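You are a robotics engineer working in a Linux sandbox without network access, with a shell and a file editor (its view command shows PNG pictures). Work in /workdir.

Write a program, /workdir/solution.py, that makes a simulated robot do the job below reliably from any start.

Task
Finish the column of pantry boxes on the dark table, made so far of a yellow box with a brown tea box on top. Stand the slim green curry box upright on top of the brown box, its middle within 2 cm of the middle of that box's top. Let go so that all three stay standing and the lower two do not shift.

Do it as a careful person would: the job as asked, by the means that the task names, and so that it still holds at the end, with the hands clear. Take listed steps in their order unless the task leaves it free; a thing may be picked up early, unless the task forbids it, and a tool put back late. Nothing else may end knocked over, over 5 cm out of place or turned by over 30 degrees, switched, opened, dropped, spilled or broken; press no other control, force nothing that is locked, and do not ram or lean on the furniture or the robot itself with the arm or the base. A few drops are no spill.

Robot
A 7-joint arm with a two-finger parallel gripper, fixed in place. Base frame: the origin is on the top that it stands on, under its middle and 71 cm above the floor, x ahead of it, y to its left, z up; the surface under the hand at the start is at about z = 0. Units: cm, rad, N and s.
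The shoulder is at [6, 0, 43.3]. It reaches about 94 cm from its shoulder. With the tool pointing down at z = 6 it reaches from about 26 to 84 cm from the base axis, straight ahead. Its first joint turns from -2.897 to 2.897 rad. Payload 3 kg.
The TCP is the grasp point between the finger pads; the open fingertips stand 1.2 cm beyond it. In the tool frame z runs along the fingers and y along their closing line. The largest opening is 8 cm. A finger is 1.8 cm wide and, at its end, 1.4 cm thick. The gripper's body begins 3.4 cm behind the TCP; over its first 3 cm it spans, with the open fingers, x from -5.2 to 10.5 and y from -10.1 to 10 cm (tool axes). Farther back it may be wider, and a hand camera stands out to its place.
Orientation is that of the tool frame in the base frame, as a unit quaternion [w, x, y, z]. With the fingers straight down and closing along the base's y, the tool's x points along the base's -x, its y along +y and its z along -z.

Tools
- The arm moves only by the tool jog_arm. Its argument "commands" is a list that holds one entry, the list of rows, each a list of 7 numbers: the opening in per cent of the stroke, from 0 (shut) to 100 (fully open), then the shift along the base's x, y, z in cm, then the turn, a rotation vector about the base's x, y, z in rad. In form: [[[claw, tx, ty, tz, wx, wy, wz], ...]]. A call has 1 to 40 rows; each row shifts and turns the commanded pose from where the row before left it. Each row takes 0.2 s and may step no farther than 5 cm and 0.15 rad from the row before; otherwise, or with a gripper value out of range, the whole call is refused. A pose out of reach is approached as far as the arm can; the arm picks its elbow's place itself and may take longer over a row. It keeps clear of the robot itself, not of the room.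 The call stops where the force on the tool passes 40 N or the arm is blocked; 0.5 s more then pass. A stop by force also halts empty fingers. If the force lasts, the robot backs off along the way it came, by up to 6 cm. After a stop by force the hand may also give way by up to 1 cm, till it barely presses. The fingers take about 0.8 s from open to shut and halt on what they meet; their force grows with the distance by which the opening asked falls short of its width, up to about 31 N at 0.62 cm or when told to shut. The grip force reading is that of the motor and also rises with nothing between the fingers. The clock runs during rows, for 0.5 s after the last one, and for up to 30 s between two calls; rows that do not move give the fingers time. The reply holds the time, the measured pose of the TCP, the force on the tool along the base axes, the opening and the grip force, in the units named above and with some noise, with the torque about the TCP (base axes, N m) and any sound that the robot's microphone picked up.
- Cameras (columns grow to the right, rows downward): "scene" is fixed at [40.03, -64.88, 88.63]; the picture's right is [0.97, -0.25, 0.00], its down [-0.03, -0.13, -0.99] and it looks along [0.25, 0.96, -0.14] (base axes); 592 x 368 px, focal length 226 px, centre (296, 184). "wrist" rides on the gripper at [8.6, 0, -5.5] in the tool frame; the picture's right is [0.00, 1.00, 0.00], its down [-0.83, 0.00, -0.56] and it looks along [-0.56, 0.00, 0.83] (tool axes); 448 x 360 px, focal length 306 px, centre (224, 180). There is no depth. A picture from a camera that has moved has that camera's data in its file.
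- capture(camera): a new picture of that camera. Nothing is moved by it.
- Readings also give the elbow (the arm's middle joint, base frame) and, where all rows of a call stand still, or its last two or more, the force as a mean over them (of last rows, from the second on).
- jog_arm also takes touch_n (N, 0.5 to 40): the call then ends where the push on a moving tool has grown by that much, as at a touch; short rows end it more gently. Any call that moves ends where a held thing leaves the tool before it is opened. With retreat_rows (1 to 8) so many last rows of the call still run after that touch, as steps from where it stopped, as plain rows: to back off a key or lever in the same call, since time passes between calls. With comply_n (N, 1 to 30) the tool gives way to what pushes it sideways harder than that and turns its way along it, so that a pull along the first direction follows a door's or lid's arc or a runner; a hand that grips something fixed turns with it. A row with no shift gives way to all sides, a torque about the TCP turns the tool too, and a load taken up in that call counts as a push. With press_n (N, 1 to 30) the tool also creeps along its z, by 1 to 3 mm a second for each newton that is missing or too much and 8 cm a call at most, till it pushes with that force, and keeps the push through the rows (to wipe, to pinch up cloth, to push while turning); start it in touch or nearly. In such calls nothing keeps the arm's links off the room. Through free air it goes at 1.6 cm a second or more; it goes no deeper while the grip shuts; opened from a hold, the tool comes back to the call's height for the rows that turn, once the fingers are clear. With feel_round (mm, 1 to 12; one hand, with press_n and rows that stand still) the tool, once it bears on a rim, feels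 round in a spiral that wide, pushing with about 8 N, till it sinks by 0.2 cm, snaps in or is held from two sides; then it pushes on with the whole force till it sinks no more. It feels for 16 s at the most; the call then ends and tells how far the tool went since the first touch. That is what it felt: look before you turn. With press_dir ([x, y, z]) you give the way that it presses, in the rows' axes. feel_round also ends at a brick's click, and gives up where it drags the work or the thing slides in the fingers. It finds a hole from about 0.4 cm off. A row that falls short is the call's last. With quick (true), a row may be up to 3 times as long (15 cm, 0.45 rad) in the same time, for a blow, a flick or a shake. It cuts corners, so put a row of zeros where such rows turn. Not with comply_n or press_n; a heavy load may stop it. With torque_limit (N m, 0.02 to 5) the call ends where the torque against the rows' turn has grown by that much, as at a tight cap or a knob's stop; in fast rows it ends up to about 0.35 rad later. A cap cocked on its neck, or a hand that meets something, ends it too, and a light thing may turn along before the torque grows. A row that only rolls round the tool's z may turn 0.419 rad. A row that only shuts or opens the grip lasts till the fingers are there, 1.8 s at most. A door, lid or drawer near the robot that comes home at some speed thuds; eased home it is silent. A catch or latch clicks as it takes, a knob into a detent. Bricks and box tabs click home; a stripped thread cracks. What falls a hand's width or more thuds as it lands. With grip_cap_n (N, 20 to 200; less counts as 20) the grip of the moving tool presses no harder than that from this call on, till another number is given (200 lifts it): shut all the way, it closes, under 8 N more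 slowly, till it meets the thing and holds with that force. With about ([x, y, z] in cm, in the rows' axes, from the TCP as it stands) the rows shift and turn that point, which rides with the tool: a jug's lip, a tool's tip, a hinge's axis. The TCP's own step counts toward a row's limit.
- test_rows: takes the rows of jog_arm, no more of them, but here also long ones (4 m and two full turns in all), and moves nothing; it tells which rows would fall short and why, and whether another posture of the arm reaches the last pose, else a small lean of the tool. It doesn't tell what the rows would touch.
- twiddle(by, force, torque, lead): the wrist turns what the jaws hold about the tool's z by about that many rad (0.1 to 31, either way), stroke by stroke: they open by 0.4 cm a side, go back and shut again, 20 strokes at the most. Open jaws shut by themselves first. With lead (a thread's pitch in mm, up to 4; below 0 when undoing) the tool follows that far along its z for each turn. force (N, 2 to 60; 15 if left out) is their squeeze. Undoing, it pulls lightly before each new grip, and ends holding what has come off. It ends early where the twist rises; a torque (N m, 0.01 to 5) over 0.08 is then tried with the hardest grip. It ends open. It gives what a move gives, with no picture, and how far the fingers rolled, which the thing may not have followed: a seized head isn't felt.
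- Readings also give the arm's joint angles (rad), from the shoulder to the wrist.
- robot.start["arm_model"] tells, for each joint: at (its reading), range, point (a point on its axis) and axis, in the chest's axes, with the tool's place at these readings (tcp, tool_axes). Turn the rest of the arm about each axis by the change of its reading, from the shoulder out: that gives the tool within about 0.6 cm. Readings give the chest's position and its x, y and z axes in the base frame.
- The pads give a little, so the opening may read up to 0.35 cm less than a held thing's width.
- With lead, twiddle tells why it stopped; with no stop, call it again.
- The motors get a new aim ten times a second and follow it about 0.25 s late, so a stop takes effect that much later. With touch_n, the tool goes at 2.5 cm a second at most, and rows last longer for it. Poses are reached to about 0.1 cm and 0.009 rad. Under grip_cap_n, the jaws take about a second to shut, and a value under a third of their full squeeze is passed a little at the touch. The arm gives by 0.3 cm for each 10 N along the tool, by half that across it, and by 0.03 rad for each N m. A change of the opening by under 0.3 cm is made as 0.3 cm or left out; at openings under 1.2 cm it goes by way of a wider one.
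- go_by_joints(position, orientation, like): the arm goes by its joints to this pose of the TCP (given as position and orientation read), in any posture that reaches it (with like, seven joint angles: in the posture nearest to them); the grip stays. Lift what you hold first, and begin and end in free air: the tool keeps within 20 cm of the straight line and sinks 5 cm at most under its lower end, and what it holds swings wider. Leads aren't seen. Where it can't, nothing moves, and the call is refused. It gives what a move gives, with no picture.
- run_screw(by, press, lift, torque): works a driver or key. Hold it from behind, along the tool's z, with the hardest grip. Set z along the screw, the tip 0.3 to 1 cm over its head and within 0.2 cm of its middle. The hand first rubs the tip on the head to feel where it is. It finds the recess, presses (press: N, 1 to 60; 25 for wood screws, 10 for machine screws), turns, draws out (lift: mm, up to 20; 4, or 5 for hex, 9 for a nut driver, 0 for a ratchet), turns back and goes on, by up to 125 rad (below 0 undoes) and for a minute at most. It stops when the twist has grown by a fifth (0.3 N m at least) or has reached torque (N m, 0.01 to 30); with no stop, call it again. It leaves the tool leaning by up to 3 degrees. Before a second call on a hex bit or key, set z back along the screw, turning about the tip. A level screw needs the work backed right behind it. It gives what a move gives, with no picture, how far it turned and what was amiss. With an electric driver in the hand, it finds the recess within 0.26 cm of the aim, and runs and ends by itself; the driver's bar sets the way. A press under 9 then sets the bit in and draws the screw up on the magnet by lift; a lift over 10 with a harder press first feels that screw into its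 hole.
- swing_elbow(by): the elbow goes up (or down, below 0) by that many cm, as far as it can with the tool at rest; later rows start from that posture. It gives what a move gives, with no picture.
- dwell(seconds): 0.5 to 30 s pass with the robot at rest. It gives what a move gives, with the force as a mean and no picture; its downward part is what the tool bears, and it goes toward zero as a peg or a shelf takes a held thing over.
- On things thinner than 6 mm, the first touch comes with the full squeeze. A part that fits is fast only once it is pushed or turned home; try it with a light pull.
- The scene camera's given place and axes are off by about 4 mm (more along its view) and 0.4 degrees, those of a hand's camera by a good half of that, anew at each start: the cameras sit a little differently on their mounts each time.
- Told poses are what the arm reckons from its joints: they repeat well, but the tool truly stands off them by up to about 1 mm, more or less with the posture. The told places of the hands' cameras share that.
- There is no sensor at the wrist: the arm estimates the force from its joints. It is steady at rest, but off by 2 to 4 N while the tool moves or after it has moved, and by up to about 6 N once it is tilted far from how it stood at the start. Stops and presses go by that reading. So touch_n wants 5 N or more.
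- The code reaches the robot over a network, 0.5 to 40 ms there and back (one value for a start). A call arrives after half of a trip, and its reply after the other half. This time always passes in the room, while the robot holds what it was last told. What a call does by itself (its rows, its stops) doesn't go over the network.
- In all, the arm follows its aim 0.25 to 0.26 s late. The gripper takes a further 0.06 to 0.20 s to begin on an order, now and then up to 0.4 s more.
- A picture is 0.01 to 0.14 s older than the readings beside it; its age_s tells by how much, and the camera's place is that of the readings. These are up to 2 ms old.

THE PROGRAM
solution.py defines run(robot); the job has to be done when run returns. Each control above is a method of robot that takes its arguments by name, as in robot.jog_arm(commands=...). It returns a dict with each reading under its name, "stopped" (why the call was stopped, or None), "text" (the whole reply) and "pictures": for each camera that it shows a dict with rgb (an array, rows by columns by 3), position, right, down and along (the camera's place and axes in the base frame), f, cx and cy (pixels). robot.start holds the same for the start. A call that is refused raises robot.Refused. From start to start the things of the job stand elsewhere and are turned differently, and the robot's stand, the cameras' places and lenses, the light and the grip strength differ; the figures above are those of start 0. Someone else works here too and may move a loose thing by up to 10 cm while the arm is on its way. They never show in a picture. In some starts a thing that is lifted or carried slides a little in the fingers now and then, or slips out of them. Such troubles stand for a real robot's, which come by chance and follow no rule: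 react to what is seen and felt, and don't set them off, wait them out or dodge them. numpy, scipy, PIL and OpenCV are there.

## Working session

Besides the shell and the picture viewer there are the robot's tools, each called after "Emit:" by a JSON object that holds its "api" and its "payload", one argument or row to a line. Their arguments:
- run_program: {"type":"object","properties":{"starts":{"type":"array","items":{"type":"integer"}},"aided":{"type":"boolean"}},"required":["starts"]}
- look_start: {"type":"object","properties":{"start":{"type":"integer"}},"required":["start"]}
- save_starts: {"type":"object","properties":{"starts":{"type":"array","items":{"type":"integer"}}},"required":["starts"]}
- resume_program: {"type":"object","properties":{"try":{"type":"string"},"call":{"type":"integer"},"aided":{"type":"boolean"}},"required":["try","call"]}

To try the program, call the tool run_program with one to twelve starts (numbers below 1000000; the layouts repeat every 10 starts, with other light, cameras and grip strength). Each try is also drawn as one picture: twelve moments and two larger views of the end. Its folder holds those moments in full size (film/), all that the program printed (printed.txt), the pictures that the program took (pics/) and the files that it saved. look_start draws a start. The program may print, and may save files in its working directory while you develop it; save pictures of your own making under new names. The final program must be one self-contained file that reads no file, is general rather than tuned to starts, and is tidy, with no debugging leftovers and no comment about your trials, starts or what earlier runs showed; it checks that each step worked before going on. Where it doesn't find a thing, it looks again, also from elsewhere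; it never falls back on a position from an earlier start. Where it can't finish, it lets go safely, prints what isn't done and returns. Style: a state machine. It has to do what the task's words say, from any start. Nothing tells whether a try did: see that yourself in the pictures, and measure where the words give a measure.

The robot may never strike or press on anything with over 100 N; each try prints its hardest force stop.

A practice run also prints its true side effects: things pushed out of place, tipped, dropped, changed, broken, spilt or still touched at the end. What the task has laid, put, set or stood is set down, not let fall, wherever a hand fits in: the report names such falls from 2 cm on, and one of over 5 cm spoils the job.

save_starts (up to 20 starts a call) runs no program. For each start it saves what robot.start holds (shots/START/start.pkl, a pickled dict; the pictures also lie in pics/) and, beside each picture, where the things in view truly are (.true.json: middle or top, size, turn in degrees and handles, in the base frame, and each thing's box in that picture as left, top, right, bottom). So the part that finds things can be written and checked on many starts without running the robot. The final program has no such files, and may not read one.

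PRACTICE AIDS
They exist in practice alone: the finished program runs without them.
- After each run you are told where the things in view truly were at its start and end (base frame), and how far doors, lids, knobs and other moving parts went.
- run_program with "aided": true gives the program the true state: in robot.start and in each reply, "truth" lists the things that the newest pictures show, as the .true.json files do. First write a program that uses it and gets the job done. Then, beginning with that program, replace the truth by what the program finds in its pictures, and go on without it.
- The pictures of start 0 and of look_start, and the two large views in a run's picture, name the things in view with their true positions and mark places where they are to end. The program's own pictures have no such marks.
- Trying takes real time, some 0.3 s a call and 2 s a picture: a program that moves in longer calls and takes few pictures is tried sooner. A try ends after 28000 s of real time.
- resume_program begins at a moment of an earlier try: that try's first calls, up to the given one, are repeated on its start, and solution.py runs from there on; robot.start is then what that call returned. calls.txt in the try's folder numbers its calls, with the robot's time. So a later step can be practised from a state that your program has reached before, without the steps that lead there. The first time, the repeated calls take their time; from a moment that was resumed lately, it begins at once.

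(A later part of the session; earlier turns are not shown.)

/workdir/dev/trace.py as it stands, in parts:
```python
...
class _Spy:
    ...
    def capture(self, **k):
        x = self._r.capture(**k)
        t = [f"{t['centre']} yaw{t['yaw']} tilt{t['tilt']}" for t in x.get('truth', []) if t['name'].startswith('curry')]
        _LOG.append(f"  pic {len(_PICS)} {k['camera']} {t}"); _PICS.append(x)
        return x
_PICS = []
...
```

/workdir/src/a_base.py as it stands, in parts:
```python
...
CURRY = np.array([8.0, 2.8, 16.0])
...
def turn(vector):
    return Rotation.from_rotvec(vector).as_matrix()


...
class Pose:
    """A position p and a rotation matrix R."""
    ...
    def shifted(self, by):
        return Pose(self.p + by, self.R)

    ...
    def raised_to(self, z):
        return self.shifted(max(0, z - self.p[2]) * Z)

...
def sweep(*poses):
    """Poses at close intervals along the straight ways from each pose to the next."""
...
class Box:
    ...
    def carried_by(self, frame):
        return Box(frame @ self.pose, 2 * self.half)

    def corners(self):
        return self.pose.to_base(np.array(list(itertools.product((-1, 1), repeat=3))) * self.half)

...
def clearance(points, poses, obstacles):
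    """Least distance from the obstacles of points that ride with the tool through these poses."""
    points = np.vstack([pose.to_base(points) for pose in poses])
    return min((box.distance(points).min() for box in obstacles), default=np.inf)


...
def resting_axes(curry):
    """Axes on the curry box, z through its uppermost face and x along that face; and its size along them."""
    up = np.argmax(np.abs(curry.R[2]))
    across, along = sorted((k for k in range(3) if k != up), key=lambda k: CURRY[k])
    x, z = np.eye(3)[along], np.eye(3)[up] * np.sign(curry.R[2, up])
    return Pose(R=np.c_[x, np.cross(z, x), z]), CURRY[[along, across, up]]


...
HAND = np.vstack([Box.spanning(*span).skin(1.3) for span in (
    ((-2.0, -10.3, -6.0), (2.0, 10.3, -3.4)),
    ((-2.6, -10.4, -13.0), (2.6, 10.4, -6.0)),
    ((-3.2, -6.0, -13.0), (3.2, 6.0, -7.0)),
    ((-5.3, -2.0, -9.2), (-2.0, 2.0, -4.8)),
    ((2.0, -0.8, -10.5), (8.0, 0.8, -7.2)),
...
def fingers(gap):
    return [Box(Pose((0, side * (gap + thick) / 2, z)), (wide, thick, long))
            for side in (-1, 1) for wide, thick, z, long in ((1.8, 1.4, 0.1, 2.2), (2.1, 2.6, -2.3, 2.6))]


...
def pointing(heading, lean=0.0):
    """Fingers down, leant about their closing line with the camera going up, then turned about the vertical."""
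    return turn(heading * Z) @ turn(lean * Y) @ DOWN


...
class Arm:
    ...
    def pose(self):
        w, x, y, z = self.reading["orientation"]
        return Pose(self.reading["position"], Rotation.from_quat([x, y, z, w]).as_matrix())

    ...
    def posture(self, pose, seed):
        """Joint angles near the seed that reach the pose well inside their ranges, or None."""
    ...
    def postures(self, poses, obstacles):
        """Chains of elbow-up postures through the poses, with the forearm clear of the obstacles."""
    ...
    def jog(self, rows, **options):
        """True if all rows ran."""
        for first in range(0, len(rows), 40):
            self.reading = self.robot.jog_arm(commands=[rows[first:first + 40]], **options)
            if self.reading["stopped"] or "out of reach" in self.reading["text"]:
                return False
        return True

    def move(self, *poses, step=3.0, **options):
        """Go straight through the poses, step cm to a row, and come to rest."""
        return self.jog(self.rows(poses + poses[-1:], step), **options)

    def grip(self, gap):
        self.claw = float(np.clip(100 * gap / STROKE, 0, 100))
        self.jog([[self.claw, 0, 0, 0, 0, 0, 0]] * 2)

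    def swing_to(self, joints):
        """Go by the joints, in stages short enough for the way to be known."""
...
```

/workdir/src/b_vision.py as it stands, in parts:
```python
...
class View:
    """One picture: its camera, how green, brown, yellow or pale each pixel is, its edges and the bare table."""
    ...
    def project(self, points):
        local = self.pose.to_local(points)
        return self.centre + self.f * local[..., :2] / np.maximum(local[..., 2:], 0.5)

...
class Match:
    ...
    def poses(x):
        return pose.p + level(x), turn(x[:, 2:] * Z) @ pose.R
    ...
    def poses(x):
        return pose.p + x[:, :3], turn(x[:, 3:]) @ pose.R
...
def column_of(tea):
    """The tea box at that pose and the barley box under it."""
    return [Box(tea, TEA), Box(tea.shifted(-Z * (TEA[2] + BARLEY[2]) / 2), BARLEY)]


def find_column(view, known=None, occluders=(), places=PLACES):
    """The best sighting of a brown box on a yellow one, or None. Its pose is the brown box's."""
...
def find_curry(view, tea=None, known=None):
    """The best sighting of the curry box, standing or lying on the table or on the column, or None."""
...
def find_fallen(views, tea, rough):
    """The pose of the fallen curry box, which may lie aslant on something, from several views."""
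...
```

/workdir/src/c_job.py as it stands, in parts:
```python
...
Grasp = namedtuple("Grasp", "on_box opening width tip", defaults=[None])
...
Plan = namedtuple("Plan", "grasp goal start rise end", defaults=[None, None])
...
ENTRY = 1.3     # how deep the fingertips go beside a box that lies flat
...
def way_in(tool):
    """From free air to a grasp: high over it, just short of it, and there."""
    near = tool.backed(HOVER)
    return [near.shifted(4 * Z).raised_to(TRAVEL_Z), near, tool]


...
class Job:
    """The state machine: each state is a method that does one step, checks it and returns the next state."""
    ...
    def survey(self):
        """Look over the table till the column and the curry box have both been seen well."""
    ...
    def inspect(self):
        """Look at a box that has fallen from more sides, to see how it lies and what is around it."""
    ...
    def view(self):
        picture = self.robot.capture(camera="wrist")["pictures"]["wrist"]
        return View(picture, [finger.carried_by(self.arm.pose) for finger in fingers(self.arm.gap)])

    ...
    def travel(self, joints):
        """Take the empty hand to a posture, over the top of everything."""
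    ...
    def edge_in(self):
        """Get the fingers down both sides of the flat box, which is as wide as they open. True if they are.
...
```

```bash
cd /workdir && ls runs/035_start218 | head; head -c 7000 runs/035_start218/trace.txt
```

```text
calls.txt
film
film.png
pics
pics.pkl
printed.txt
solution.py
trace.txt
survey t=36.8 tcp=[34.82 59.44 56.45] gap=7.97 j=[ 1.21  0.25 -0.02  1.44 -0.28  1.35 -1.9 ]
  pic 0 scene ['[29.9, 66.5, 1.4] yaw-180.0 tilt90']
   find_curry [26.58 35.45  8.  ] rot[  0.   0. -19.] c0.17 e0.41 v1.00
  pic 1 wrist ['[29.9, 66.5, 1.4] yaw-180.0 tilt90']
   find_column [30.12 50.27 21.  ] rot[ 0.  0. -3.] c0.77 e0.70 v1.00
   find_curry [29.93 66.86  1.4 ] rot[-90.  -0.   0.] c0.90 e0.81 v1.00
inspect t=39.8 tcp=[42.21 52.17 51.88] gap=7.97 j=[ 1.09  0.13 -0.07  1.72 -0.27  1.14 -2.02]
  pic 2 wrist ['[29.9, 66.5, 1.4] yaw-180.0 tilt90']
  pic 3 wrist ['[29.9, 66.5, 1.4] yaw-180.0 tilt90']
  pic 4 wrist ['[29.9, 66.5, 1.4] yaw-180.0 tilt90']
   find_fallen [30.   66.67  1.4 ] top[0. 1. 0.] front[ 0.  0. -1.]
approach t=51.6 tcp=[36.27 64.04 49.  ] gap=7.97 j=[ 1.2   0.53  0.02  1.19 -0.31  1.45 -1.47]
   PLAN (([ 0.  , -1.49, -0.56]), ([ 0.  ,  0.97, -0.26]), ([-0.9,  4. ,  1.2]), 'goal', ([26. , 66. ,  1.4]), ([-0.86,  0.5 ,  0.  ]), ([ 0.,  0., -1.]), 9.0, ([ 1.25,  0.83,  0.  ,  0.96, -0.08,  1.6 , -0.31]), ([ 1.34,  0.91, -0.02,  1.51, -0.32,  0.82, -1.07]))
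  pic 5 wrist ['[29.9, 66.5, 1.4] yaw-180.0 tilt90']
   find_curry [30.12 66.33  1.4 ] rot[-90.   0.  -0.] c0.93 e0.83 v1.00
  pic 6 wrist ['[29.9, 66.5, 1.4] yaw-180.0 tilt90']
   find_curry [30.07 66.38  1.4 ] rot[-90.   0.  -0.] c0.92 e0.57 v1.00
edge_in t=89.5 tcp=[30.14 67.11  8.16] gap=7.97 j=[ 1.23  1.2   0.02  1.03 -0.11  1.17 -0.27]
   STOP [29.21 65.86  3.89] F=[-1.0, 1.6, 1.0] stopped in row 15: the force on the tool changed by as much as was asked; the commanded pose now lies on the row's line, as far along as the tool got
   STOP [30.71 66.1   3.86] F=[-0.6, -1.7, -2.2] stopped in row 8: the force on the tool changed by as much as was asked; the commanded pose now lies on the row's line, as far along as the tool got
survey t=107.6 tcp=[29.97 67.44 36.21] gap=8.0 j=[ 1.21  0.83  0.07  0.95 -0.13  1.61 -0.29]
  pic 7 scene ['[29.9, 68.1, 34.0] yaw180.0 tilt90']
   find_curry None
  pic 8 wrist ['[38.6, 58.5, 51.3] yaw-90.0 tilt92']
   find_column [35.33 56.31 21.  ] rot[  0.   0. 129.] c-0.20 e0.73 v1.00
   find_curry [31.21 56.05 31.  ] rot[-62. -74. -62.] c0.75 e0.30 v0.95
inspect t=112.5 tcp=[39.16 58.45 53.54] gap=8.0 j=[ 1.07  0.27  0.06  1.49 -0.29  1.27 -1.94]
  pic 9 wrist ['[38.6, 58.5, 51.3] yaw-90.0 tilt92']
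  pic 10 wrist ['[23.3, 42.0, 61.5] yaw151.0 tilt75']
  pic 11 wrist ['[36.7, 52.9, 64.9] yaw-119.0 tilt92']
   find_fallen [41.9  58.4  50.57] top[-0.71  0.15 -0.69] front[ 0.37  0.91 -0.18]
approach t=127.9 tcp=[37.26 52.66 67.1 ] gap=8.0 j=[ 1.16  0.27 -0.02  1.11 -0.3   1.77 -1.55]
   PLAN (([2.2, 0. , 6.5]), ([-0.5 ,  0.  , -0.87]), None, 'goal', ([44., 42.,  8.]), ([0., 0., 1.]), ([-0.5 ,  0.87,  0.  ]), 16.0, ([ 1.63,  0.64, -0.13,  1.52, -1.56,  1.91, -1.23]), ([ 0.77,  0.56,  0.01,  1.55,  0.12,  1.53, -2.92]))
   STOP [37.23 52.48 72.98] F=[1.0, 0.6, -1.4] roached as far as the arm can: row 1 (row 1: the arm is stretched; short by 3.2 cm and 0.0 rad)
joints allow a turn about the tool's z of: [3.84, -1.9
   STOP [37.16 52.46 73.03] F=[1.2, 0.8, -1.7] roached as far as the arm can: row 1 (row 1: the arm is stretched; short by 2.9 cm and 0.0 rad)
joints allow a turn about the tool's z of: [3.84, -1.9
  pic 12 wrist ['[32.8, 61.1, 49.6] yaw-113.0 tilt169']
   find_curry [88.56 58.93  8.  ] rot[  0.   0. 121.] c0.63 e0.31 v0.96
survey t=150.2 tcp=[30.99 62.04 50.3 ] gap=8.0 j=[ 1.62  0.64 -0.13  1.51 -1.56  1.91 -1.23]
  pic 13 scene ['[32.9, 61.1, 49.6] yaw-113.0 tilt169']
   find_curry None
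  pic 14 wrist ['[27.7, 41.2, 71.3] yaw147.0 tilt72']
   find_column [41.21 62.47 21.  ] rot[  0.   0. -71.] c-0.18 e0.77 v1.00
   find_curry [43.02 65.48 35.  ] rot[  0.   0. 128.] c0.61 e0.43 v0.90
approach t=156.3 tcp=[27.03 40.13 73.18] gap=8.0 j=[ 1.04 -0.21  0.04  1.52  0.01  1.83  0.1 ]
  pic 15 wrist ['[42.8, 65.7, 49.0] yaw-142.0 tilt59']
   find_curry [40.87 60.27 35.  ] rot[  0.   0. -39.] c0.57 e0.20 v0.66
survey t=172.8 tcp=[43.88 64.36 50.47] gap=8.0 j=[ 0.94  0.63  0.06  1.01  0.22  1.42 -1.27]
  pic 16 scene ['[42.8, 65.7, 48.9] yaw-141.0 tilt59']
   find_curry None
  pic 17 wrist ['[31.3, 47.7, 63.5] yaw147.0 tilt75']
   find_column [44.63 67.18 21.  ] rot[  0.   0. -58.] c-0.13 e0.73 v1.00
   find_curry [14.   65.38  4.  ] rot[-108.   33.  108.] c0.83 e0.39 v1.00
inspect t=177.1 tcp=[30.71 46.64 65.46] gap=8.0 j=[ 1.03 -0.07  0.06  1.58  0.    1.63  0.09]
  pic 18 wrist ['[31.3, 47.7, 63.5] yaw147.0 tilt75']
  pic 19 wrist ['[10.5, 49.5, 46.9] yaw168.0 tilt75']
  pic 20 wrist ['[20.2, 64.1, 46.7] yaw-102.0 tilt92']
   find_fallen [26.85 64.9  36.56] top[ 0.15  0.98 -0.13] front[-0.9   0.19  0.38]
approach t=190.0 tcp=[20.82 63.93 48.92] gap=8.0 j=[ 1.4   0.32  0.04  1.5  -0.31  1.36 -1.43]
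   PLAN (([-2.2,  0. , -6.5]), ([0.87, 0.  , 0.5 ]), None, 'goal', ([28., 52.,  4.]), ([0.15, 0.99, 0.  ]), ([-0.99,  0.15,  0.  ]), 9.0, ([ 1.05,  0.01,  0.04,  2.03,  0.6 ,  0.9 , -0.52]), ([ 1.55,  0.46, -0.3 ,  2.3 ,  2.21,  0.23, -2.27]))
  pic 21 wrist ['[28.0, 58.1, 46.9] yaw169.0 tilt59']
   find_curry [44.31 71.84 28.4 ] rot[ 55. -88. -88.] c0.49 e0.17 v0.53
survey t=227.8 tcp=[28.2  56.32 48.22] gap=7.97 j=[ 1.13  0.01 -0.04  2.03  0.6   0.9  -0.52]
  pic 22 scene ['[13.7, 71.3, 4.7] yaw-154.0 tilt86']
   find_curry [19.05 72.08  8.  ] rot[ 0.  0. -8.] c0.30 e0.39 v1.00
  pic 23 wrist ['[18.0, 76.1, 1.4] yaw37.0 tilt90']
   find_column [30.65 48.43 21.  ] rot[0. 0. 5.] c0.71 e0.68 v1.00
   find_curry [18.18 75.96  1.4 ] rot[ -35.  106. -106.] c0.86 e0.80 v1.00
inspect t=232.0 tcp=[25.88 47.82 66.23] gap=7.97 j=[ 1.12 -0.09  0.05  1.58  0.01  1.65  0.1 ]
  pic 24 wrist ['[18.0, 76.1, 1.4] yaw37.0 tilt90']
  pic 25 wrist ['[18.0, 76.1, 1.4] yaw37.0 tilt90']
  pic 26 wrist ['[18.0, 76.1, 1.4] yaw37.0 tilt90']
   find_fallen [18.19 75.68  2.12] top[ 0.6  -0.8  -0.02] front[ 0.02  0.05 -1.  ]
approach t=239.2 tcp=[14.14 59.12 49.02] gap=7.97 j=[1.42 0.11 0.01 1.78 0.   1.25 0.1 ]
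   PLAN (([-0.  , -1.49,  5.94]), ([-0.  ,  0.97, -0.26]), ([0.9, 4. , 1.2]), 'goal', ([26., 66.,  8.]), ([0., 0., 1.]), ([ 1., -0.,  0.]), 16.0, ([ 1.27,  0.47,  0.04,  1.67,  0.24,  0.81, -1.06]), ([ 1.64,  0.7 , -0.09,  1.66, -1.34,  1.35, -0.81]))
  pic 27 wrist ['[18.0, 76.1, 1.4] yaw37.0 tilt90']
   find_curry [18.56 75.75  2.12] rot[ -33.  108. -104.] c0.95 e0.49 v0.62
  pic 28 wrist ['[18.0, 76.1, 1.4] yaw37.0 tilt90']
   find_curry [18.61 75.72  2.12] rot[ -31.  109. -105.] c0.72 e0.47 v1.00
edge_in t=261.4 tcp=[22.71 69.43  8.83] gap=7.97 j=[ 1.24  0.96  0.1   1.6   0.31  0.38 -1.2 ]
survey t=271.8 tcp=[22.55 69.43 35.89] gap=7.97 j=[ 1.29  0.47  0.02  1.66  0.26  0.82 -1.07]
  pic 29 scene ['[18.0, 76.1, 1.4] yaw37.0 tilt90']
   find_curry [18.41 75.76  1.4 ] rot[-85. -36.  36.] c0.38 e0.54 v1.00
  pic 30 wrist ['[18.0, 76.1, 1.4] yaw37.0 tilt90']
   find_column [30.66 48.73 21.  ] rot[0. 0. 4.] c0.75 e0.77 v1.00
   find_curry [18.01 76.4   1.4 ] rot[ -35.  107. -107.] c0.88 e0.81
```

View /workdir/runs/035_start218/film.png

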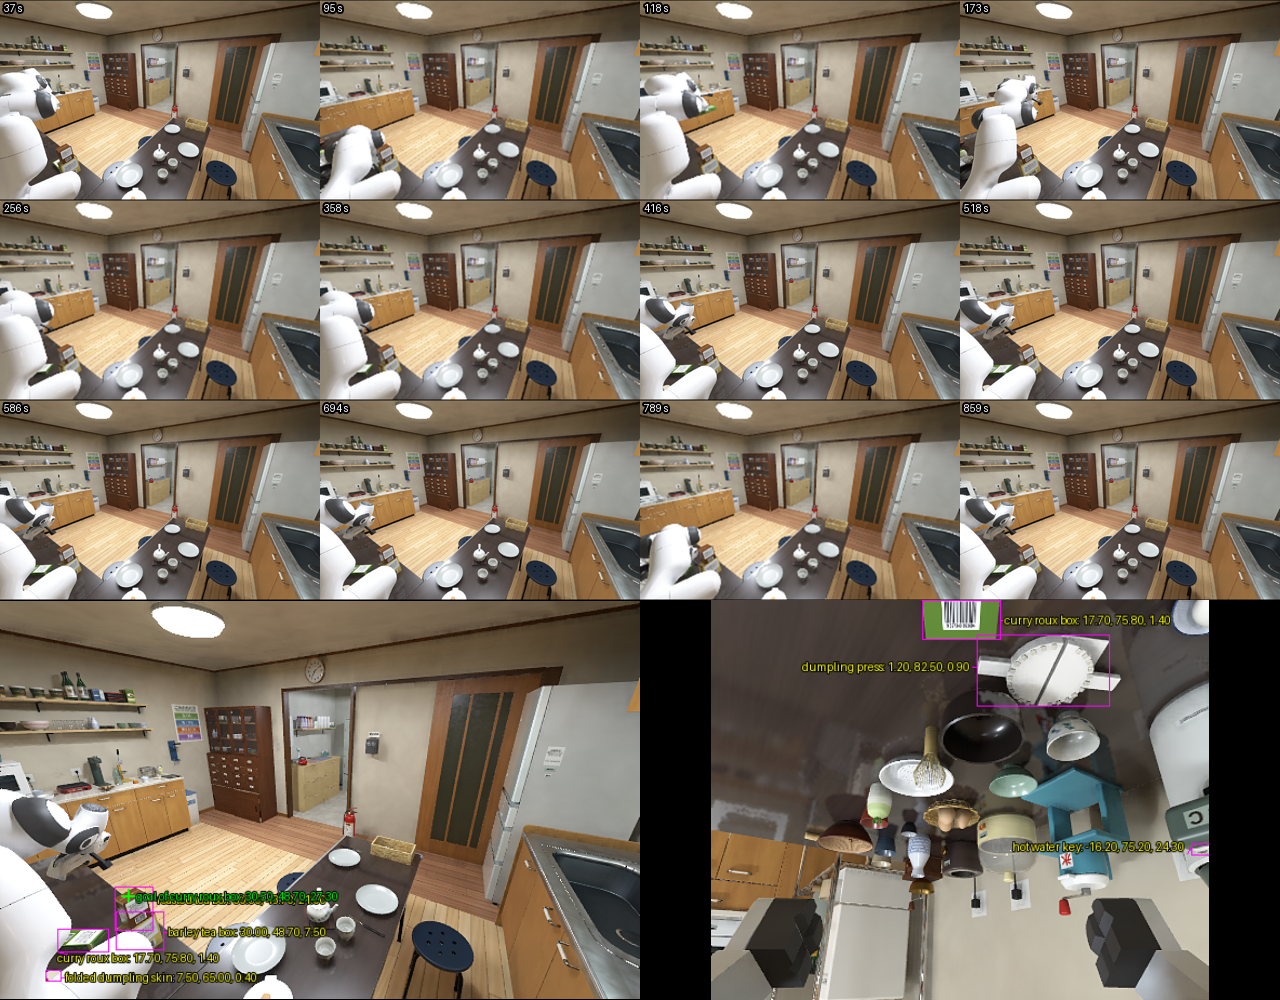

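```bash
cd /workdir && grep -n -i "" runs/035_start218/calls.txt | sed -n 40,75p | cut -c1-330; cat dev/exp.py | head -80
```

```text
40:40 84.8 s jog_arm
41:41 85.8 s jog_arm
42:42 85.8 s capture
43:43 89.5 s jog_arm
44:44 89.5 s capture
45:45 91.0 s jog_arm
46:46 94.6 s jog_arm
47:47 96.5 s jog_arm
48:48 101.3 s jog_arm
49:49 103.5 s jog_arm
50:50 107.6 s jog_arm
51:51 107.6 s capture
52:52 109.7 s go_by_joints
53:53 111.6 s go_by_joints
54:54 112.5 s jog_arm
55:55 112.5 s capture
56:56 117.9 s capture
57:57 120.2 s go_by_joints
58:58 122.2 s go_by_joints
59:59 123.2 s jog_arm
60:60 123.2 s capture
61:61 125.1 s go_by_joints
62:62 127.0 s go_by_joints
63:63 127.9 s jog_arm
64:64 127.9 s capture
65:65 138.8 s jog_arm
66:66 139.6 s jog_arm
67:67 140.3 s jog_arm
68:68 141.7 s go_by_joints
69:69 142.9 s go_by_joints
70:70 144.2 s go_by_joints
71:71 145.4 s go_by_joints
72:72 146.3 s jog_arm
73:73 147.3 s jog_arm
74:74 147.3 s capture
75:75 150.2 s jog_arm

def run(robot):
    np.set_printoptions(suppress=True,precision=2,linewidth=150)
    arm = Arm(robot)
    for seed,R in (([1.9,.5,-.8,1.5,.4,1.2,0.],pointing(np.pi/2,-.1)),([1.3,.4,0,1.7,1.2,1.,0.],pointing(0.2,.9)),([1.9,.5,-.8,1.5,0,.3,-3.3],pointing(-np.pi/2+.4,.6))):
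        P=Pose((16,66,50),R); q=arm.posture(P,np.array(seed)); print('plan',q,arm.swing_to(q),arm.joints)
        for d in (-Z*25,Z*25):
            P=P.shifted(d); q=arm.posture(P,arm.joints); print(arm.move(P,step=2.5),q,arm.joints)
        T=turn(R[:,1]*.15)
        print(arm.move(*[Pose(P.p,T@R),Pose(P.p,T.T@R)]*5,P,step=3.5),arm.joints)
```

```bash
cd /workdir && cat > solution.py <<'E'
def run(robot):
    print(robot.dwell(seconds=1)["text"])
E
```

```text
(no output)
```

Emit:
{"api": "resume_program", "payload": {
  "try": "023_start218",
  "call": 25
}}

```text
start 218: the program ran to its end; ended at 38 s after 1 calls; force stops 0; side effects: curry tipped; picture: runs/036_start218/film.png
truly, at the start (base frame, cm): curry roux box middle [21.8, 68.7, 8.0], turned 180.0 degrees; roasted tea box middle [30.0, 50.0, 21.0], turned 180.0 degrees
truly, at the end (base frame, cm): curry roux box middle [29.9, 66.5, 1.4], turned -180.0 degrees; roasted tea box middle [30.0, 50.0, 21.0], turned 180.0 degrees
clock: 38.4
position: [34.82, 59.44, 56.45]
orientation: [-0.001, 0.989, 0.001, 0.146]
wrist_force: [1.2, -0.7, 1.0]
mean force: [1.15, -0.71, 0.97]
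moment: [-0.12, 0.12, 0.03]
finger_gap: 7.97
finger_force: 0.0
joint angles: [1.208, 0.25, -0.016, 1.443, -0.276, 1.346, -1.902]
elbow: [11.69, 14.71, 71.92]
chest position: [0.0, -0.0, 43.3]
chest axes: [[1.0, 0.0, 0.0], [0.0, 1.0, 0.0], [0.0, 0.0, 1.0]]
```

Emit:
{"api": "resume_program", "payload": {
  "try": "035_start218",
  "call": 49
}}

```text
start 218: the program ran to its end; ended at 105 s after 1 calls; force stops 0; side effects: curry tipped; curry is still touched; picture: runs/037_start218/film.png
truly, at the start (base frame, cm): curry roux box middle [21.8, 68.7, 8.0], turned 180.0 degrees; roasted tea box middle [30.0, 50.0, 21.0], turned 180.0 degrees
truly, at the end (base frame, cm): curry roux box middle [30.7, 66.7, 1.8], turned 179.0 degrees; roasted tea box middle [30.0, 50.0, 21.0], turned 180.0 degrees; barley tea box middle [30.0, 50.0, 7.5], turned 180.0 degrees; dumpling press leaf middle [1.4, 77.0, 1.1], turned to -0.0 degrees (shut 0.0, open 180.0); matcha bowl middle [3.0, 92.0, 3.6], turned 90.0 degrees; bamboo tea whisk middle [6.0, 102.0, 5.2], turned 90.0 degrees
truly, parts that move: dumpling press leaf turns from 0 (shut) to 180 (open) degrees: -0 at the start, -0 to -0 on the way, -0 at the end
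clock: 105.0
position: [30.77, 66.06, 3.94]
orientation: [-0.084, -0.698, 0.704, -0.098]
wrist_force: [-0.5, -1.8, -2.6]
mean force: [-0.54, -1.9, -2.73]
moment: [-0.13, -0.09, 0.01]
finger_gap: 8.0
finger_force: 0.5
joint angles: [1.225, 1.255, 0.016, 1.037, -0.136, 1.091, -0.251]
elbow: [16.89, 30.68, 45.29]
chest position: [0.0, -0.0, 43.3]
chest axes: [[1.0, 0.0, 0.0], [0.0, 1.0, 0.0], [0.0, 0.0, 1.0]]
```

```bash
cd /workdir && cat > dev/exp.py <<'E'

def run(robot):
    np.set_printoptions(suppress=True,precision=2,linewidth=150)
    arm = Arm(robot)
    def st(tag, pic=False):
        r = robot.dwell(seconds=0.5); arm.reading = r
        t = ''
        if pic:
            x = robot.capture(camera='wrist'); t = [(t['centre'], t['yaw'], t['tilt']) for t in x['truth'] if t['name'].startswith('curry')]
        print(tag, arm.pose.p, r['mean force'], r['moment'], r['finger_gap'], r['finger_force'], t)
    st('0', True)
    for k in range(12):
        arm.jog([[100,0,0,-0.2,0,0,0]]); st(k, k%4==3)
        if arm.reading['mean force'][2] > 30: break
    for k in range(12):
        arm.jog([[100,0,0,0.2,0,0,0]]); st(k, k%4==3)
E
cat src/[ab]_*.py dev/exp.py > solution.py
```

```text
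(no output)
```

Emit:
{"api": "resume_program", "payload": {
  "try": "035_start218",
  "call": 49,
  "aided": true
}}

```text
start 218: the program ran to its end; ended at 147 s after 56 calls; force stops 0; side effects: curry tipped; curry is still touched; picture: runs/038_start218/film.png
truly, at the start (base frame, cm): curry roux box middle [21.8, 68.7, 8.0], turned 180.0 degrees; roasted tea box middle [30.0, 50.0, 21.0], turned 180.0 degrees
truly, at the end (base frame, cm): curry roux box middle [30.7, 66.5, 2.6], turned 180.0 degrees; roasted tea box middle [30.0, 50.0, 21.0], turned 180.0 degrees; barley tea box middle [30.0, 50.0, 7.5], turned 180.0 degrees; dumpling press leaf middle [1.4, 77.0, 1.1], turned to -0.0 degrees (shut 0.0, open 180.0); matcha bowl middle [3.0, 92.0, 3.6], turned 90.0 degrees; bamboo tea whisk middle [6.0, 102.0, 5.2], turned 90.0 degrees
truly, parts that move: dumpling press leaf turns from 0 (shut) to 180 (open) degrees: -0 at the start, -0 to -0 on the way, -0 at the end
0 [30.75 66.06  3.91] [-0.54, -1.89, -2.75] [-0.13, -0.09, 0.02] 8.0 1.2 [([30.7, 66.7, 1.7], 179.0, 90)]
0 [30.73 66.06  3.77] [-0.16, -1.1, -2.27] [-0.18, -0.09, 0.05] 8.0 0.8 
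1 [30.75 66.03  3.6 ] [-0.26, -1.19, -1.56] [-0.14, -0.06, 0.14] 8.0 1.1 
2 [30.75 66.11  3.58] [-0.66, -2.55, 3.27] [-0.18, -0.07, 0.14] 8.0 1.1 
3 [30.79 66.18  3.53] [-1.0, -3.6, 4.72] [-0.14, -0.12, 0.09] 8.0 0.9 [([30.8, 66.8, 1.4], 179.0, 90)]
4 [30.79 66.19  3.51] [-1.6, -4.44, 8.71] [-0.13, -0.23, 0.06] 8.0 0.7 
5 [30.8  66.27  3.43] [-1.5, -4.83, 10.49] [-0.17, -0.03, 0.09] 8.0 0.8 
6 [30.84 66.33  3.27] [-0.85, -2.99, 11.17] [-0.15, -0.08, 0.1] 8.0 1.3 
7 [30.81 66.33  3.19] [-0.93, -3.2, 12.98] [-0.14, -0.07, 0.11] 8.0 1.0 [([30.8, 66.9, 1.4], 180.0, 90)]
8 [30.83 66.35  3.01] [-1.0, -3.43, 13.94] [-0.15, -0.01, 0.1] 8.0 1.6 
9 [30.83 66.4   2.91] [-2.07, -6.69, 17.51] [-0.11, 0.01, 0.09] 8.0 0.7 
10 [30.83 66.45  2.82] [-2.24, -6.71, 18.32] [-0.1, -0.01, 0.1] 8.0 0.9 
11 [30.85 66.46  2.72] [-1.7, -5.13, 19.04] [-0.12, 0.02, 0.11] 8.0 1.2 [([30.8, 66.9, 1.4], 180.0, 90)]
0 [30.85 66.47  2.7 ] [-0.59, -1.91, 14.19] [-0.11, 0.0, 0.1] 8.0 1.3 
1 [30.85 66.46  2.7 ] [0.46, 1.22, 9.63] [-0.12, -0.04, 0.11] 8.0 0.9 
2 [30.8  66.39  2.7 ] [0.49, 1.44, 7.33] [-0.11, 0.03, 0.1] 8.0 0.6 
3 [30.78 66.27  2.69] [0.62, 1.35, 4.61] [-0.12, 0.02, 0.04] 8.0 1.1 [([30.8, 66.8, 1.4], 179.0, 90)]
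4 [30.8  66.15  2.69] [-0.61, 1.32, 2.81] [-0.2, 0.01, 0.02] 8.0 1.0 
5 [30.76 66.08  2.73] [0.04, -0.3, -1.71] [-0.27, 0.01, 0.07] 8.0 1.0 
6 [30.76 66.05  2.95] [-0.45, -0.16, -2.06] [-0.37, -0.07, -0.02] 8.0 0.9 
7 [30.75 66.04  3.18] [-0.41, -0.35, -2.23] [-0.25, -0.12, -0.02] 8.0 1.6 [([30.7, 66.5, 1.9], 180.0, 90)]
8 [30.75 66.02  3.37] [-0.75, -0.16, -2.15] [-0.32, -0.11, -0.09] 8.0 1.5 
9 [30.78 66.07  3.54] [-0.17, 0.28, -1.35] [-0.29, -0.04, 0.0] 8.0 0.8 
10 [30.78 66.08  3.74] [0.33, 0.28, -1.93] [-0.29, -0.05, -0.17] 8.0 1.4 
11 [30.76 66.04  3.95] [0.56, -0.17, -1.82] [-0.15, 0.01, -0.11] 8.0 0.4 [([30.7, 66.5, 2.6], 180.0, 90)]
```

```bash
cd /workdir && cat > dev/exp.py <<'E'

def run(robot):
    np.set_printoptions(suppress=True,precision=2,linewidth=150)
    arm = Arm(robot)
    def st(tag, pic=False):
        r = robot.dwell(seconds=0.5); arm.reading = r
        t = ''
        if pic:
            x = robot.capture(camera='wrist'); t = [(t['centre'], t['yaw'], t['tilt']) for t in x['truth'] if t['name'].startswith('curry')]
        print(tag, arm.pose.p, r['mean force'], r['moment'], r['finger_gap'], r['finger_force'], t)
    # friction of a fingertip on the table, and of the box on the table
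    P = Pose((20,58,12), pointing(np.pi/2+0.0, 0))
    arm.move(arm.pose.shifted(0*Z))
    q = arm.posture(P.raised_to(40), arm.joints); print(arm.swing_to(q)); arm.grip(0)
    P = Pose((16,60,4), P.R)
    arm.move(P); st('free')
    arm.move(P.shifted(-4*Z), step=0.2, touch_n=10); st('touch')
    arm.jog([[0,0,0,-0.2,0,0,0]]); st('press')
    for k in range(6):
        arm.jog([[0,0,0.25,0,0,0,0]]); st(k)
    for k in range(8):
        arm.jog([[0,0,-0.25,0,0,0,0]]); st(k)
    arm.move(arm.pose.shifted(6*Z))
    P = Pose((30,68,7), pointing(np.pi/2,0.15))
    arm.move(P); st('free')
    arm.move(P.shifted(-4*Z), step=0.2, touch_n=10); st('touch',True)
    arm.jog([[0,0,0,-0.2,0,0,0]]); st('press')
    for k in range(6):
        arm.jog([[0,-0.25,0,0,0,0,0]]); st(k)
    st('end',True)
E
cat src/[ab]_*.py dev/exp.py > solution.py
```

```text
(no output)
```

Emit:
{"api": "resume_program", "payload": {
  "try": "023_start218",
  "call": 25,
  "aided": true
}}

```text
start 218: the program ran to its end; ended at 102 s after 60 calls; force stops 1, the hardest at 40 N; side effects: curry tipped; curry is still touched; picture: runs/039_start218/film.png
truly, at the start (base frame, cm): curry roux box middle [21.8, 68.7, 8.0], turned 180.0 degrees; roasted tea box middle [30.0, 50.0, 21.0], turned 180.0 degrees
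truly, at the end (base frame, cm): curry roux box middle [28.6, 66.6, 1.4], turned -180.0 degrees; roasted tea box middle [30.0, 50.0, 21.0], turned 180.0 degrees; barley tea box middle [30.0, 50.0, 7.5], turned 180.0 degrees; dumpling press leaf middle [1.4, 77.0, 1.1], turned to -0.0 degrees (shut 0.0, open 180.0); matcha bowl middle [3.0, 92.0, 3.6], turned 90.0 degrees; bamboo tea whisk middle [6.0, 102.0, 5.2], turned 90.0 degrees
truly, parts that move: dumpling press leaf turns from 0 (shut) to 180 (open) degrees: -0 at the start, -0 to -0 on the way, -0 at the end
True
free [15.93 60.05  4.02] [0.48, 0.11, 0.66] [-0.35, 0.1, 0.07] 0.0 25.3 
touch [15.94 60.1   1.24] [2.66, 0.93, 0.65] [-0.36, 0.33, 0.03] 0.0 25.7 
press [15.94 60.1   1.23] [2.45, -1.18, 5.15] [-0.43, 0.31, 0.04] 0.0 26.4 
0 [15.95 60.21  1.23] [2.62, -5.18, 6.86] [-0.35, 0.18, -0.05] 0.0 26.1 
1 [15.95 60.3   1.24] [2.98, 0.81, -0.03] [-0.3, 0.24, 0.09] 0.0 0.1 
2 [15.98 60.54  1.24] [3.06, -0.02, 0.18] [-0.19, 0.2, 0.09] 0.0 0.0 
3 [15.95 60.79  1.23] [2.97, -0.35, 0.28] [-0.21, 0.11, 0.04] 0.0 0.1 
4 [15.99 61.03  1.25] [2.88, 0.14, 0.27] [-0.23, 0.24, 0.14] 0.0 0.2 
5 [15.98 61.28  1.23] [2.48, 0.19, 0.38] [-0.23, 0.14, 0.15] 0.0 0.0 
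0 [15.98 61.04  1.25] [2.82, 1.14, 0.15] [-0.32, 0.3, 0.21] 0.0 0.1 
1 [15.93 60.84  1.24] [2.86, 0.97, -0.15] [-0.25, 0.39, 0.14] 0.0 0.1 
2 [15.98 60.55  1.24] [2.97, 1.0, -0.86] [-0.34, 0.49, 0.11] 0.0 0.1 
3 [15.97 60.29  1.23] [3.86, 1.29, -1.07] [-0.41, 0.57, 0.08] 0.0 0.1 
4 [15.99 60.08  1.24] [4.0, 1.8, -1.42] [-0.43, 0.59, 0.08] 0.0 0.0 
5 [15.94 59.8   1.24] [3.87, 1.72, -1.57] [-0.33, 0.53, 0.09] 0.0 0.0 
6 [15.95 59.58  1.23] [3.55, 1.61, -1.1] [-0.27, 0.46, 0.03] 0.0 0.1 
7 [15.96 59.27  1.23] [3.36, 1.5, -0.73] [-0.34, 0.42, -0.03] 0.0 0.4 
free [29.99 67.96  7.04] [0.49, -0.49, 0.19] [-0.1, -0.13, 0.22] 0.0 0.1 
touch [29.97 67.96  4.13] [0.88, 1.08, 1.89] [-0.22, 0.04, -0.02] 0.0 0.1 [([29.9, 66.5, 1.4], -180.0, 90)]
press [30.02 68.03  4.14] [0.25, -1.15, 5.54] [-0.25, 0.05, -0.02] 0.0 0.0 
0 [29.92 68.04  4.15] [3.46, 0.14, 5.04] [-0.18, 0.04, -0.03] 0.0 0.1 
1 [29.59 68.06  4.14] [3.67, 0.44, 5.88] [-0.18, 0.1, 0.01] 0.0 0.0 
2 [29.4  68.01  4.15] [3.8, -0.59, 6.44] [-0.1, 0.15, 0.02] 0.0 0.1 
3 [29.21 68.05  4.13] [4.0, 0.18, 6.08] [-0.01, 0.17, 0.08] 0.0 0.1 
4 [28.95 68.03  4.15] [4.16, 0.51, 5.42] [-0.05, 0.26, 0.07] 0.0 0.1 
5 [28.65 68.05  4.14] [3.4, 0.24, 5.59] [0.1, 0.21, 0.1] 0.0 0.0 
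end [28.65 68.05  4.14] [3.42, 0.22, 5.6] [0.07, 0.19, 0.1] 0.0 0.0 [([28.6, 66.6, 1.4], -180.0, 90)]
```

```bash
cd /workdir && cat > dev/explib.py <<'E'

np.set_printoptions(suppress=True,precision=2,linewidth=170)
class Lab:
    def __init__(s, robot): s.robot, s.arm = robot, Arm(robot)
    def truth(s):
        x = s.robot.capture(camera='wrist'); return [(t['centre'], t['yaw'], t['tilt']) for t in x['truth'] if t['name'].startswith('curry')]
    def st(s, tag, pic=False):
        r = s.robot.dwell(seconds=0.5); s.arm.reading = r
        print(tag, s.arm.pose.p, r['mean force'], r['finger_gap'], r['finger_force'], s.truth() if pic else '')
E
cat > dev/exp.py <<'E'

def run(robot):
    L = Lab(robot); arm = L.arm
    P = Pose((29.9,66.5,8), pointing(np.pi,0.0))
    q = arm.posture(P.raised_to(40), arm.joints); print(arm.swing_to(q), q); arm.grip(3)
    arm.move(P); L.st('free')
    arm.move(P.shifted(-5*Z), step=0.2, touch_n=8); L.st('touch',True)
    z = arm.pose.p[2]-0.25
    arm.move(Pose((29.9,66.5,z),P.R), step=.3); L.st('press')
    arm.move(Pose((22,68,z),pointing(np.pi+0.5,0)), Pose((20,68,z),pointing(np.pi+np.pi/2,0)), step=1.0); L.st('dragged', True)
    arm.move(arm.pose.shifted(20*Z)); L.st('up',True)
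E
cat src/[ab]_*.py dev/explib.py dev/exp.py > solution.py
```

```text
(no output)
```

Emit:
{"api": "resume_program", "payload": {
  "try": "023_start218",
  "call": 25,
  "aided": true
}}

```text
start 218: the program ran to its end; ended at 58 s after 15 calls; force stops 1, the hardest at 40 N; side effects: curry tipped; picture: runs/040_start218/film.png
truly, at the start (base frame, cm): curry roux box middle [21.8, 68.7, 8.0], turned 180.0 degrees; roasted tea box middle [30.0, 50.0, 21.0], turned 180.0 degrees
truly, at the end (base frame, cm): curry roux box middle [27.3, 67.0, 1.4], turned -172.0 degrees; roasted tea box middle [30.0, 50.0, 21.0], turned -179.0 degrees; barley tea box middle [30.0, 50.0, 7.5], turned 180.0 degrees; folded dumpling skin middle [7.5, 65.0, 0.4], turned 90.0 degrees; dumpling press middle [6.8, 77.0, 0.9], turned 90.0 degrees; rice ball mould middle [1.8, 53.0, 2.0], turned 90.0 degrees; dumpling press leaf middle [1.4, 77.0, 1.1], turned to -0.0 degrees (shut 0.0, open 180.0); rice ball plunger middle [6.7, 43.1, 2.5], turned 90.0 degrees; cooked rice portion middle [-7.0, 64.0, 2.5], turned 90.0 degrees; matcha bowl middle [3.0, 92.0, 3.6], turned 90.0 degrees; soy sauce dish middle [-7.0, 64.0, 0.9], turned 90.0 degrees
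truly, parts that move: dumpling press leaf turns from 0 (shut) to 180 (open) degrees: -0 at the start, -0 to -0 on the way, -0 at the end
True [ 1.22  0.53  0.01  1.4  -0.01  1.21 -1.91]
free [29.86 66.46  8.  ] [0.7, 1.13, -0.2] 3.04 0.1 
touch [29.88 66.57  4.02] [0.03, -0.38, 0.37] 3.04 0.1 [([29.9, 66.5, 1.4], -180.0, 90)]
press [29.88 66.56  4.01] [-1.64, -1.79, 6.32] 3.04 0.2 
dragged [26.56 67.17  4.01] [0.73, 0.18, 1.37] 3.04 0.2 [([27.3, 67.0, 1.4], -172.0, 90)]
up [26.51 67.21 24.01] [1.98, 0.77, -0.08] 3.04 0.2 [([27.3, 67.0, 1.4], -172.0, 90)]
```

```bash
cd /workdir && cat > dev/exp.py <<'E'

def run(robot):
    L = Lab(robot); job = Job(robot); arm = L.arm = job.arm
    job.survey(); job.inspect(); print(job.curry.p, job.curry.R, job.tea.p)
    curry = job.curry
    axes,(length,width,height) = resting_axes(curry)
    s = np.sign(axes.R[2,0])
    best=None
    for heading in (0,np.pi):
      for lean in (0.26,-0.26):
        R = turn(Z*heading)@pointing(0,lean)
        corner = np.array([-0.9*np.sign(lean),0,1.2])
        on_box = axes@Pose(np.array((s*7.0,0,height/2-ENTRY))-R@corner,R)
        if on_box.R[2,2]>0: continue
        tool = curry@on_box
        side = np.sign(tool.R[0,1])
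        g = Grasp(on_box,8.0,8.0,corner+side*4*Y)
        ch = next(arm.postures(way_in(tool),column_of(job.tea)),None)
        print(heading,lean,tool.p,tool.R[:,2],ch and ch[-1], clearance(HAND,sweep(*way_in(tool)),column_of(job.tea)))
        if ch and not best: best=Plan(g,None,ch[0])
    job.plan=best; g=best.grasp
    job.travel(best.start); arm.grip(8)
    for stage in range(2):
        arm.move(way_in(job.curry@g.on_box)[stage],step=2.0)
        job.curry=find_curry(job.view(),job.tea,job.curry).pose; print(job.curry.p)
    print(job.edge_in()); L.st('in',True)
E
cat src/[abc]_*.py dev/explib.py dev/exp.py > solution.py
```

```text
(no output)
```

Emit:
{"api": "resume_program", "payload": {
  "try": "030_start36",
  "call": 51,
  "aided": true
}}

```text
start 36: the program ran to its end; ended at 129 s after 34 calls; force stops 0; side effects: curry tipped; curry is still touched; picture: runs/041_start36/film.png
truly, at the start (base frame, cm): curry roux box middle [18.8, 60.9, 8.0], turned 180.0 degrees; roasted tea box middle [30.0, 50.0, 21.0], turned 180.0 degrees
truly, at the end (base frame, cm): curry roux box middle [20.3, 45.8, 1.4], turned -172.0 degrees; roasted tea box middle [30.2, 50.0, 21.0], turned -177.0 degrees; barley tea box middle [30.2, 49.9, 7.5], turned -177.0 degrees; rice ball plunger middle [6.7, 43.1, 2.5], turned 90.0 degrees; rice ball mould middle [1.8, 53.0, 2.0], turned 90.0 degrees; folded dumpling skin middle [7.5, 65.0, 0.4], turned 90.0 degrees; rice cooker middle [-24.0, 40.0, 8.3], turned 90.0 degrees
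truly, parts that move: rice cooker cancel key slides from 0 (shut) to 2 (open) mm: -0 at the start, -0 to -0 on the way, -0 at the end; rice cooker start key slides from 0 (shut) to 2 (open) mm: -0 at the start, -0 to -0 on the way, -0 at the end; dumpling press leaf turns from 0 (shut) to 180 (open) degrees: -0 at the start, -0 to -0 on the way, -0 at the end
[20.84 46.32  1.73] [[ 0.99  0.01  0.15]
 [ 0.15  0.08 -0.99]
 [-0.02  1.    0.07]] [30.16 49.97 21.  ]
0 0.26 [21.81 40.09  3.69] [-0.04  0.18 -0.98] None 2.2079943387770276
3.141592653589793 -0.26 [21.81 40.09  3.69] [-0.04  0.18 -0.98] [ 0.79  0.79  0.5   2.42  0.99 -0.27 -1.58] 2.55542715768319
[20.66 46.5   1.73]
[20.81 46.13  1.4 ]
False
in [21.31 39.75  4.1 ] [0.01, 2.33, 4.23] 7.98 0.1 [([20.3, 45.8, 1.4], -172.0, 90)]
```

```bash
cd /workdir && cat > dev/exp.py <<'E'

def run(robot):
    np.set_printoptions(suppress=True, precision=2, linewidth=200)
    job = Job(_Spy(robot))
    try:
        job.survey(); job.inspect(); print(job.curry.p, job.curry.R[:,2], job.curry.R[:,1], [t for t in _PICS[-1]['truth'] if t['name'].startswith('curry')])
    finally:
        open('trace.txt', 'w').write('\n'.join(_LOG) + '\n'); _pickle.dump(_PICS, open('pics.pkl', 'wb'))
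E
cat src/[abc]_*.py dev/trace.py dev/exp.py > solution.py
```

```text
(no output)
```

Emit:
{"api": "resume_program", "payload": {
  "try": "030_start36",
  "call": 51,
  "aided": true
}}

```text
start 36: the program ran to its end; ended at 101 s after 20 calls; force stops 0; side effects: curry tipped; picture: runs/042_start36/film.png
truly, at the start (base frame, cm): curry roux box middle [18.8, 60.9, 8.0], turned 180.0 degrees; roasted tea box middle [30.0, 50.0, 21.0], turned 180.0 degrees
truly, at the end (base frame, cm): curry roux box middle [20.7, 45.9, 1.4], turned -171.0 degrees; roasted tea box middle [30.2, 50.0, 21.0], turned -177.0 degrees; barley tea box middle [30.2, 49.9, 7.5], turned -177.0 degrees
[20.84 46.32  1.68] [ 0.15 -0.99  0.08] [-0.    0.08  1.  ] [{'name': 'curry roux box', 'centre': [20.7, 45.9, 1.4], 'size': [8.0, 2.8, 16.0], 'yaw': -171.0, 'tilt': 90, 'foot_top_z': [0.0, 2.8]}]
```

Emit:
{"api": "resume_program", "payload": {
  "try": "023_start220",
  "call": 23,
  "aided": true
}}

```text
start 220: the program ran to its end; ended at 45 s after 13 calls; force stops 0; side effects: curry tipped; picture: runs/043_start220/film.png
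truly, at the start (base frame, cm): curry roux box middle [12.0, 65.2, 8.0], turned 180.0 degrees; roasted tea box middle [25.0, 50.0, 21.0], turned 180.0 degrees
truly, at the end (base frame, cm): curry roux box middle [26.4, 65.1, 4.0], turned -2.0 degrees; roasted tea box middle [25.0, 50.0, 21.0], turned 180.0 degrees; barley tea box middle [25.0, 50.0, 7.5], turned 180.0 degrees
truly, parts that move: dumpling press leaf turns from 0 (shut) to 180 (open) degrees: -0 at the start, -0 to -0 on the way, -0 at the end
[26.42 64.87  4.  ] [ 1.   -0.03  0.  ] [0.03 1.   0.  ] [{'name': 'curry roux box', 'centre': [26.4, 65.1, 4.0], 'size': [8.0, 2.8, 16.0], 'yaw': -2.0, 'tilt': 90, 'foot_top_z': [0.0, 8.0]}]
```

Emit:
{"api": "resume_program", "payload": {
  "try": "023_start221",
  "call": 67,
  "aided": true
}}

```text
start 221: the program ran to its end; ended at 104 s after 13 calls; force stops 0; side effects: curry tipped; picture: runs/044_start221/film.png
truly, at the start (base frame, cm): curry roux box middle [21.9, 56.7, 8.0], turned 180.0 degrees; roasted tea box middle [30.0, 50.0, 21.0], turned 180.0 degrees
truly, at the end (base frame, cm): curry roux box middle [15.5, 58.7, 4.0], turned -5.0 degrees; roasted tea box middle [30.0, 50.0, 21.0], turned 180.0 degrees; barley tea box middle [30.0, 50.0, 7.5], turned 180.0 degrees
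truly, parts that move: dumpling press leaf turns from 0 (shut) to 180 (open) degrees: -0 at the start, -0 to -0 on the way, -0 at the end; rice cooker start key slides from 0 (shut) to 2 (open) mm: -0 at the start, -0 to -0 on the way, -0 at the end
[15.48 58.78  4.  ] [-1.    0.08  0.  ] [0.08 1.   0.  ] [{'name': 'curry roux box', 'centre': [15.5, 58.7, 4.0], 'size': [8.0, 2.8, 16.0], 'yaw': -5.0, 'tilt': 90, 'foot_top_z': [0.0, 8.0]}]
```

Emit:
{"api": "resume_program", "payload": {
  "try": "023_start211",
  "call": 23,
  "aided": true
}}

```text
start 211: the program ran to its end; ended at 45 s after 13 calls; force stops 0; side effects: curry tipped; picture: runs/045_start211/film.png
truly, at the start (base frame, cm): curry roux box middle [21.9, 56.7, 8.0], turned 180.0 degrees; roasted tea box middle [30.0, 50.0, 21.0], turned 180.0 degrees
truly, at the end (base frame, cm): curry roux box middle [9.1, 65.0, 2.0], turned -97.0 degrees; roasted tea box middle [30.0, 50.0, 21.0], turned 180.0 degrees
truly, parts that move: rice cooker start key slides from 0 (shut) to 2 (open) mm: -0 at the start, -0 to -0 on the way, -0 at the end; rice cooker cancel key slides from 0 (shut) to 2 (open) mm: -0 at the start, -0 to -0 on the way, -0 at the end; hot water unlock key slides from 0 (shut) to 2 (open) mm: -0 at the start, -0 to -0 on the way, -0 at the end; hot water key slides from 0 (shut) to 2 (open) mm: -0 at the start, -0 to -0 on the way, -0 at the end
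[ 9.12 65.    3.17] [-0.99  0.13  0.07] [-0.07 -0.07 -0.99] [{'name': 'curry roux box', 'centre': [9.1, 65.0, 2.0], 'size': [8.0, 2.8, 16.0], 'yaw': -97.0, 'tilt': 86, 'foot_top_z': [0.0, 4.1]}]
```

Emit:
{"api": "resume_program", "payload": {
  "try": "030_start221",
  "call": 23,
  "aided": true
}}

```text
start 221: the program ran to its end; ended at 48 s after 13 calls; force stops 0; side effects: curry tipped; picture: runs/046_start221/film.png
truly, at the start (base frame, cm): curry roux box middle [21.9, 56.7, 8.0], turned 180.0 degrees; roasted tea box middle [30.0, 50.0, 21.0], turned 180.0 degrees
truly, at the end (base frame, cm): curry roux box middle [9.8, 69.7, 2.7], turned -118.0 degrees; roasted tea box middle [30.0, 50.0, 21.0], turned 180.0 degrees
truly, parts that move: dumpling press leaf turns from 0 (shut) to 180 (open) degrees: -0 at the start, -0 to -0 on the way, -0 at the end; rice cooker start key slides from 0 (shut) to 2 (open) mm: -0 at the start, -0 to -0 on the way, -0 at the end; rice cooker cancel key slides from 0 (shut) to 2 (open) mm: -0 at the start, -0 to -0 on the way, -0 at the end; hot water unlock key slides from 0 (shut) to 2 (open) mm: -0 at the start, -0 to -0 on the way, -0 at the end; hot water key slides from 0 (shut) to 2 (open) mm: -0 at the start, -0 to -0 on the way, -0 at the end
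[ 9.89 69.7   2.86] [-0.89  0.45  0.08] [-0.04  0.1  -0.99] [{'name': 'curry roux box', 'centre': [9.8, 69.7, 2.7], 'size': [8.0, 2.8, 16.0], 'yaw': -118.0, 'tilt': 83, 'foot_top_z': [0.0, 5.4]}]
```

```bash
cd /workdir && cat dev/lib.py; cat > dev/fallen.py <<'E'
import sys,pickle,glob,time
exec(open('src/a_base.py').read()+open('src/b_vision.py').read()+open('src/c_job.py').read())
np.set_printoptions(suppress=True,precision=2,linewidth=170)
def tool_of(x):
    w,a,b,c=x['orientation']; return Pose(x['position'],Rotation.from_quat([a,b,c,w]).as_matrix())
def view_of(x): return View(x['pictures']['wrist'],[f.carried_by(tool_of(x)) for f in fingers(x['finger_gap'])])
def overlay(x,poses):
    v=view_of(x); im=cv2.resize(np.ascontiguousarray(x['pictures']['wrist']['rgb']),None,fx=2,fy=2,interpolation=cv2.INTER_CUBIC)
    for pose,col in poses:
        c=Box(pose,CURRY).corners(); uv=(v.project(c)*2).round().astype(int)
        for i in range(8):
            for k in (1,2,4):
                if not i&k: cv2.line(im,tuple(map(int,uv[i])),tuple(map(int,uv[i|k])),col,1,cv2.LINE_AA)
    m=(v.project(poses[0][0].p)*2).astype(int); im=np.pad(im,((200,200),(200,200),(0,0)))
    return im[m[1]+20:m[1]+380,m[0]+20:m[0]+380]
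if __name__=='__main__':
  rows=[]
  for d in sys.argv[1:]:
    P=[x for x in pickle.load(open(d+'/pics.pkl','rb')) if 'wrist' in x['pictures']][-3:]
    V=[view_of(x) for x in P]; tea=find_column(V[0]).pose; rough=find_curry(V[0],tea).pose
    t=time.time(); p=find_fallen(V,tea,rough)
    T=[t_ for t_ in P[-1]['truth'] if t_['name'].startswith('curry')][0]
    zs=Box(p,CURRY).corners()[:,2]
    print(d,p.p-T['centre'],p.R[2],zs.min().round(2),zs.max().round(2),T['foot_top_z'],T['tilt'],round(time.time()-t,1))
    rows.append(np.hstack([overlay(x,[(p,(255,0,0))]) for x in P]))
  cv2.imwrite('/tmp/f.png',np.vstack(rows)[...,::-1])
E
python dev/fallen.py runs/042* runs/045* runs/046*
```

```text
import sys,time; sys.path.insert(0,'/workdir/dev')
from data import *
for f in sorted(glob.glob('/workdir/src/[abc]_*.py')): exec(open(f).read())
np.set_printoptions(suppress=True,precision=2,linewidth=170)
def toolpose(r):
    w,x,y,z=r['orientation']; return Pose(r['position'],Rotation.from_quat([x,y,z,w]).as_matrix())
def draw(pic,V,boxes):
    im=pic['rgb'][...,::-1].copy()
    for b in boxes:
        c=V.project(b.corners())
        for i,j in itertools.combinations(range(8),2):
            if bin(i^j).count('1')==1: cv2.line(im,tuple((c[i]*16-8).astype(int)),tuple((c[j]*16-8).astype(int)),(255,0,255) if i&j&1 else (0,0,255),1,cv2.LINE_AA,4)
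    return im
class Fake:
    def __init__(s,start): s.start=start
def fake_arm(s=0): return Arm(Fake(pickle.load(open(f'/workdir/shots/{s}/start.pkl','rb'))))
def tool_from(pic):
    cam=Pose(pic['position'],np.transpose([pic[k] for k in ('right','down','along')]))
    c,s=np.cos(CAMERA_LEAN),np.sin(CAMERA_LEAN)
    return cam@Pose(CAMERA_AT,np.transpose([[0,1,0],[-c,0,-s],[-s,0,c]])).inverse()Traceback (most recent call last):
  File "/workdir/dev/fallen.py", line 20, in <module>
    V=[view_of(x) for x in P]; tea=find_column(V[0]).pose; rough=find_curry(V[0],tea).pose
       ~~~~~~~^^^
  File "/workdir/dev/fallen.py", line 6, in view_of
    def view_of(x): return View(x['pictures']['wrist'],[f.carried_by(tool_of(x)) for f in fingers(x['finger_gap'])])
                                                                                                  ~^^^^^^^^^^^^^^
KeyError: 'finger_gap'
```

View /tmp/f.png

```text
The path /tmp/f.png does not exist. Please provide a valid path.
```

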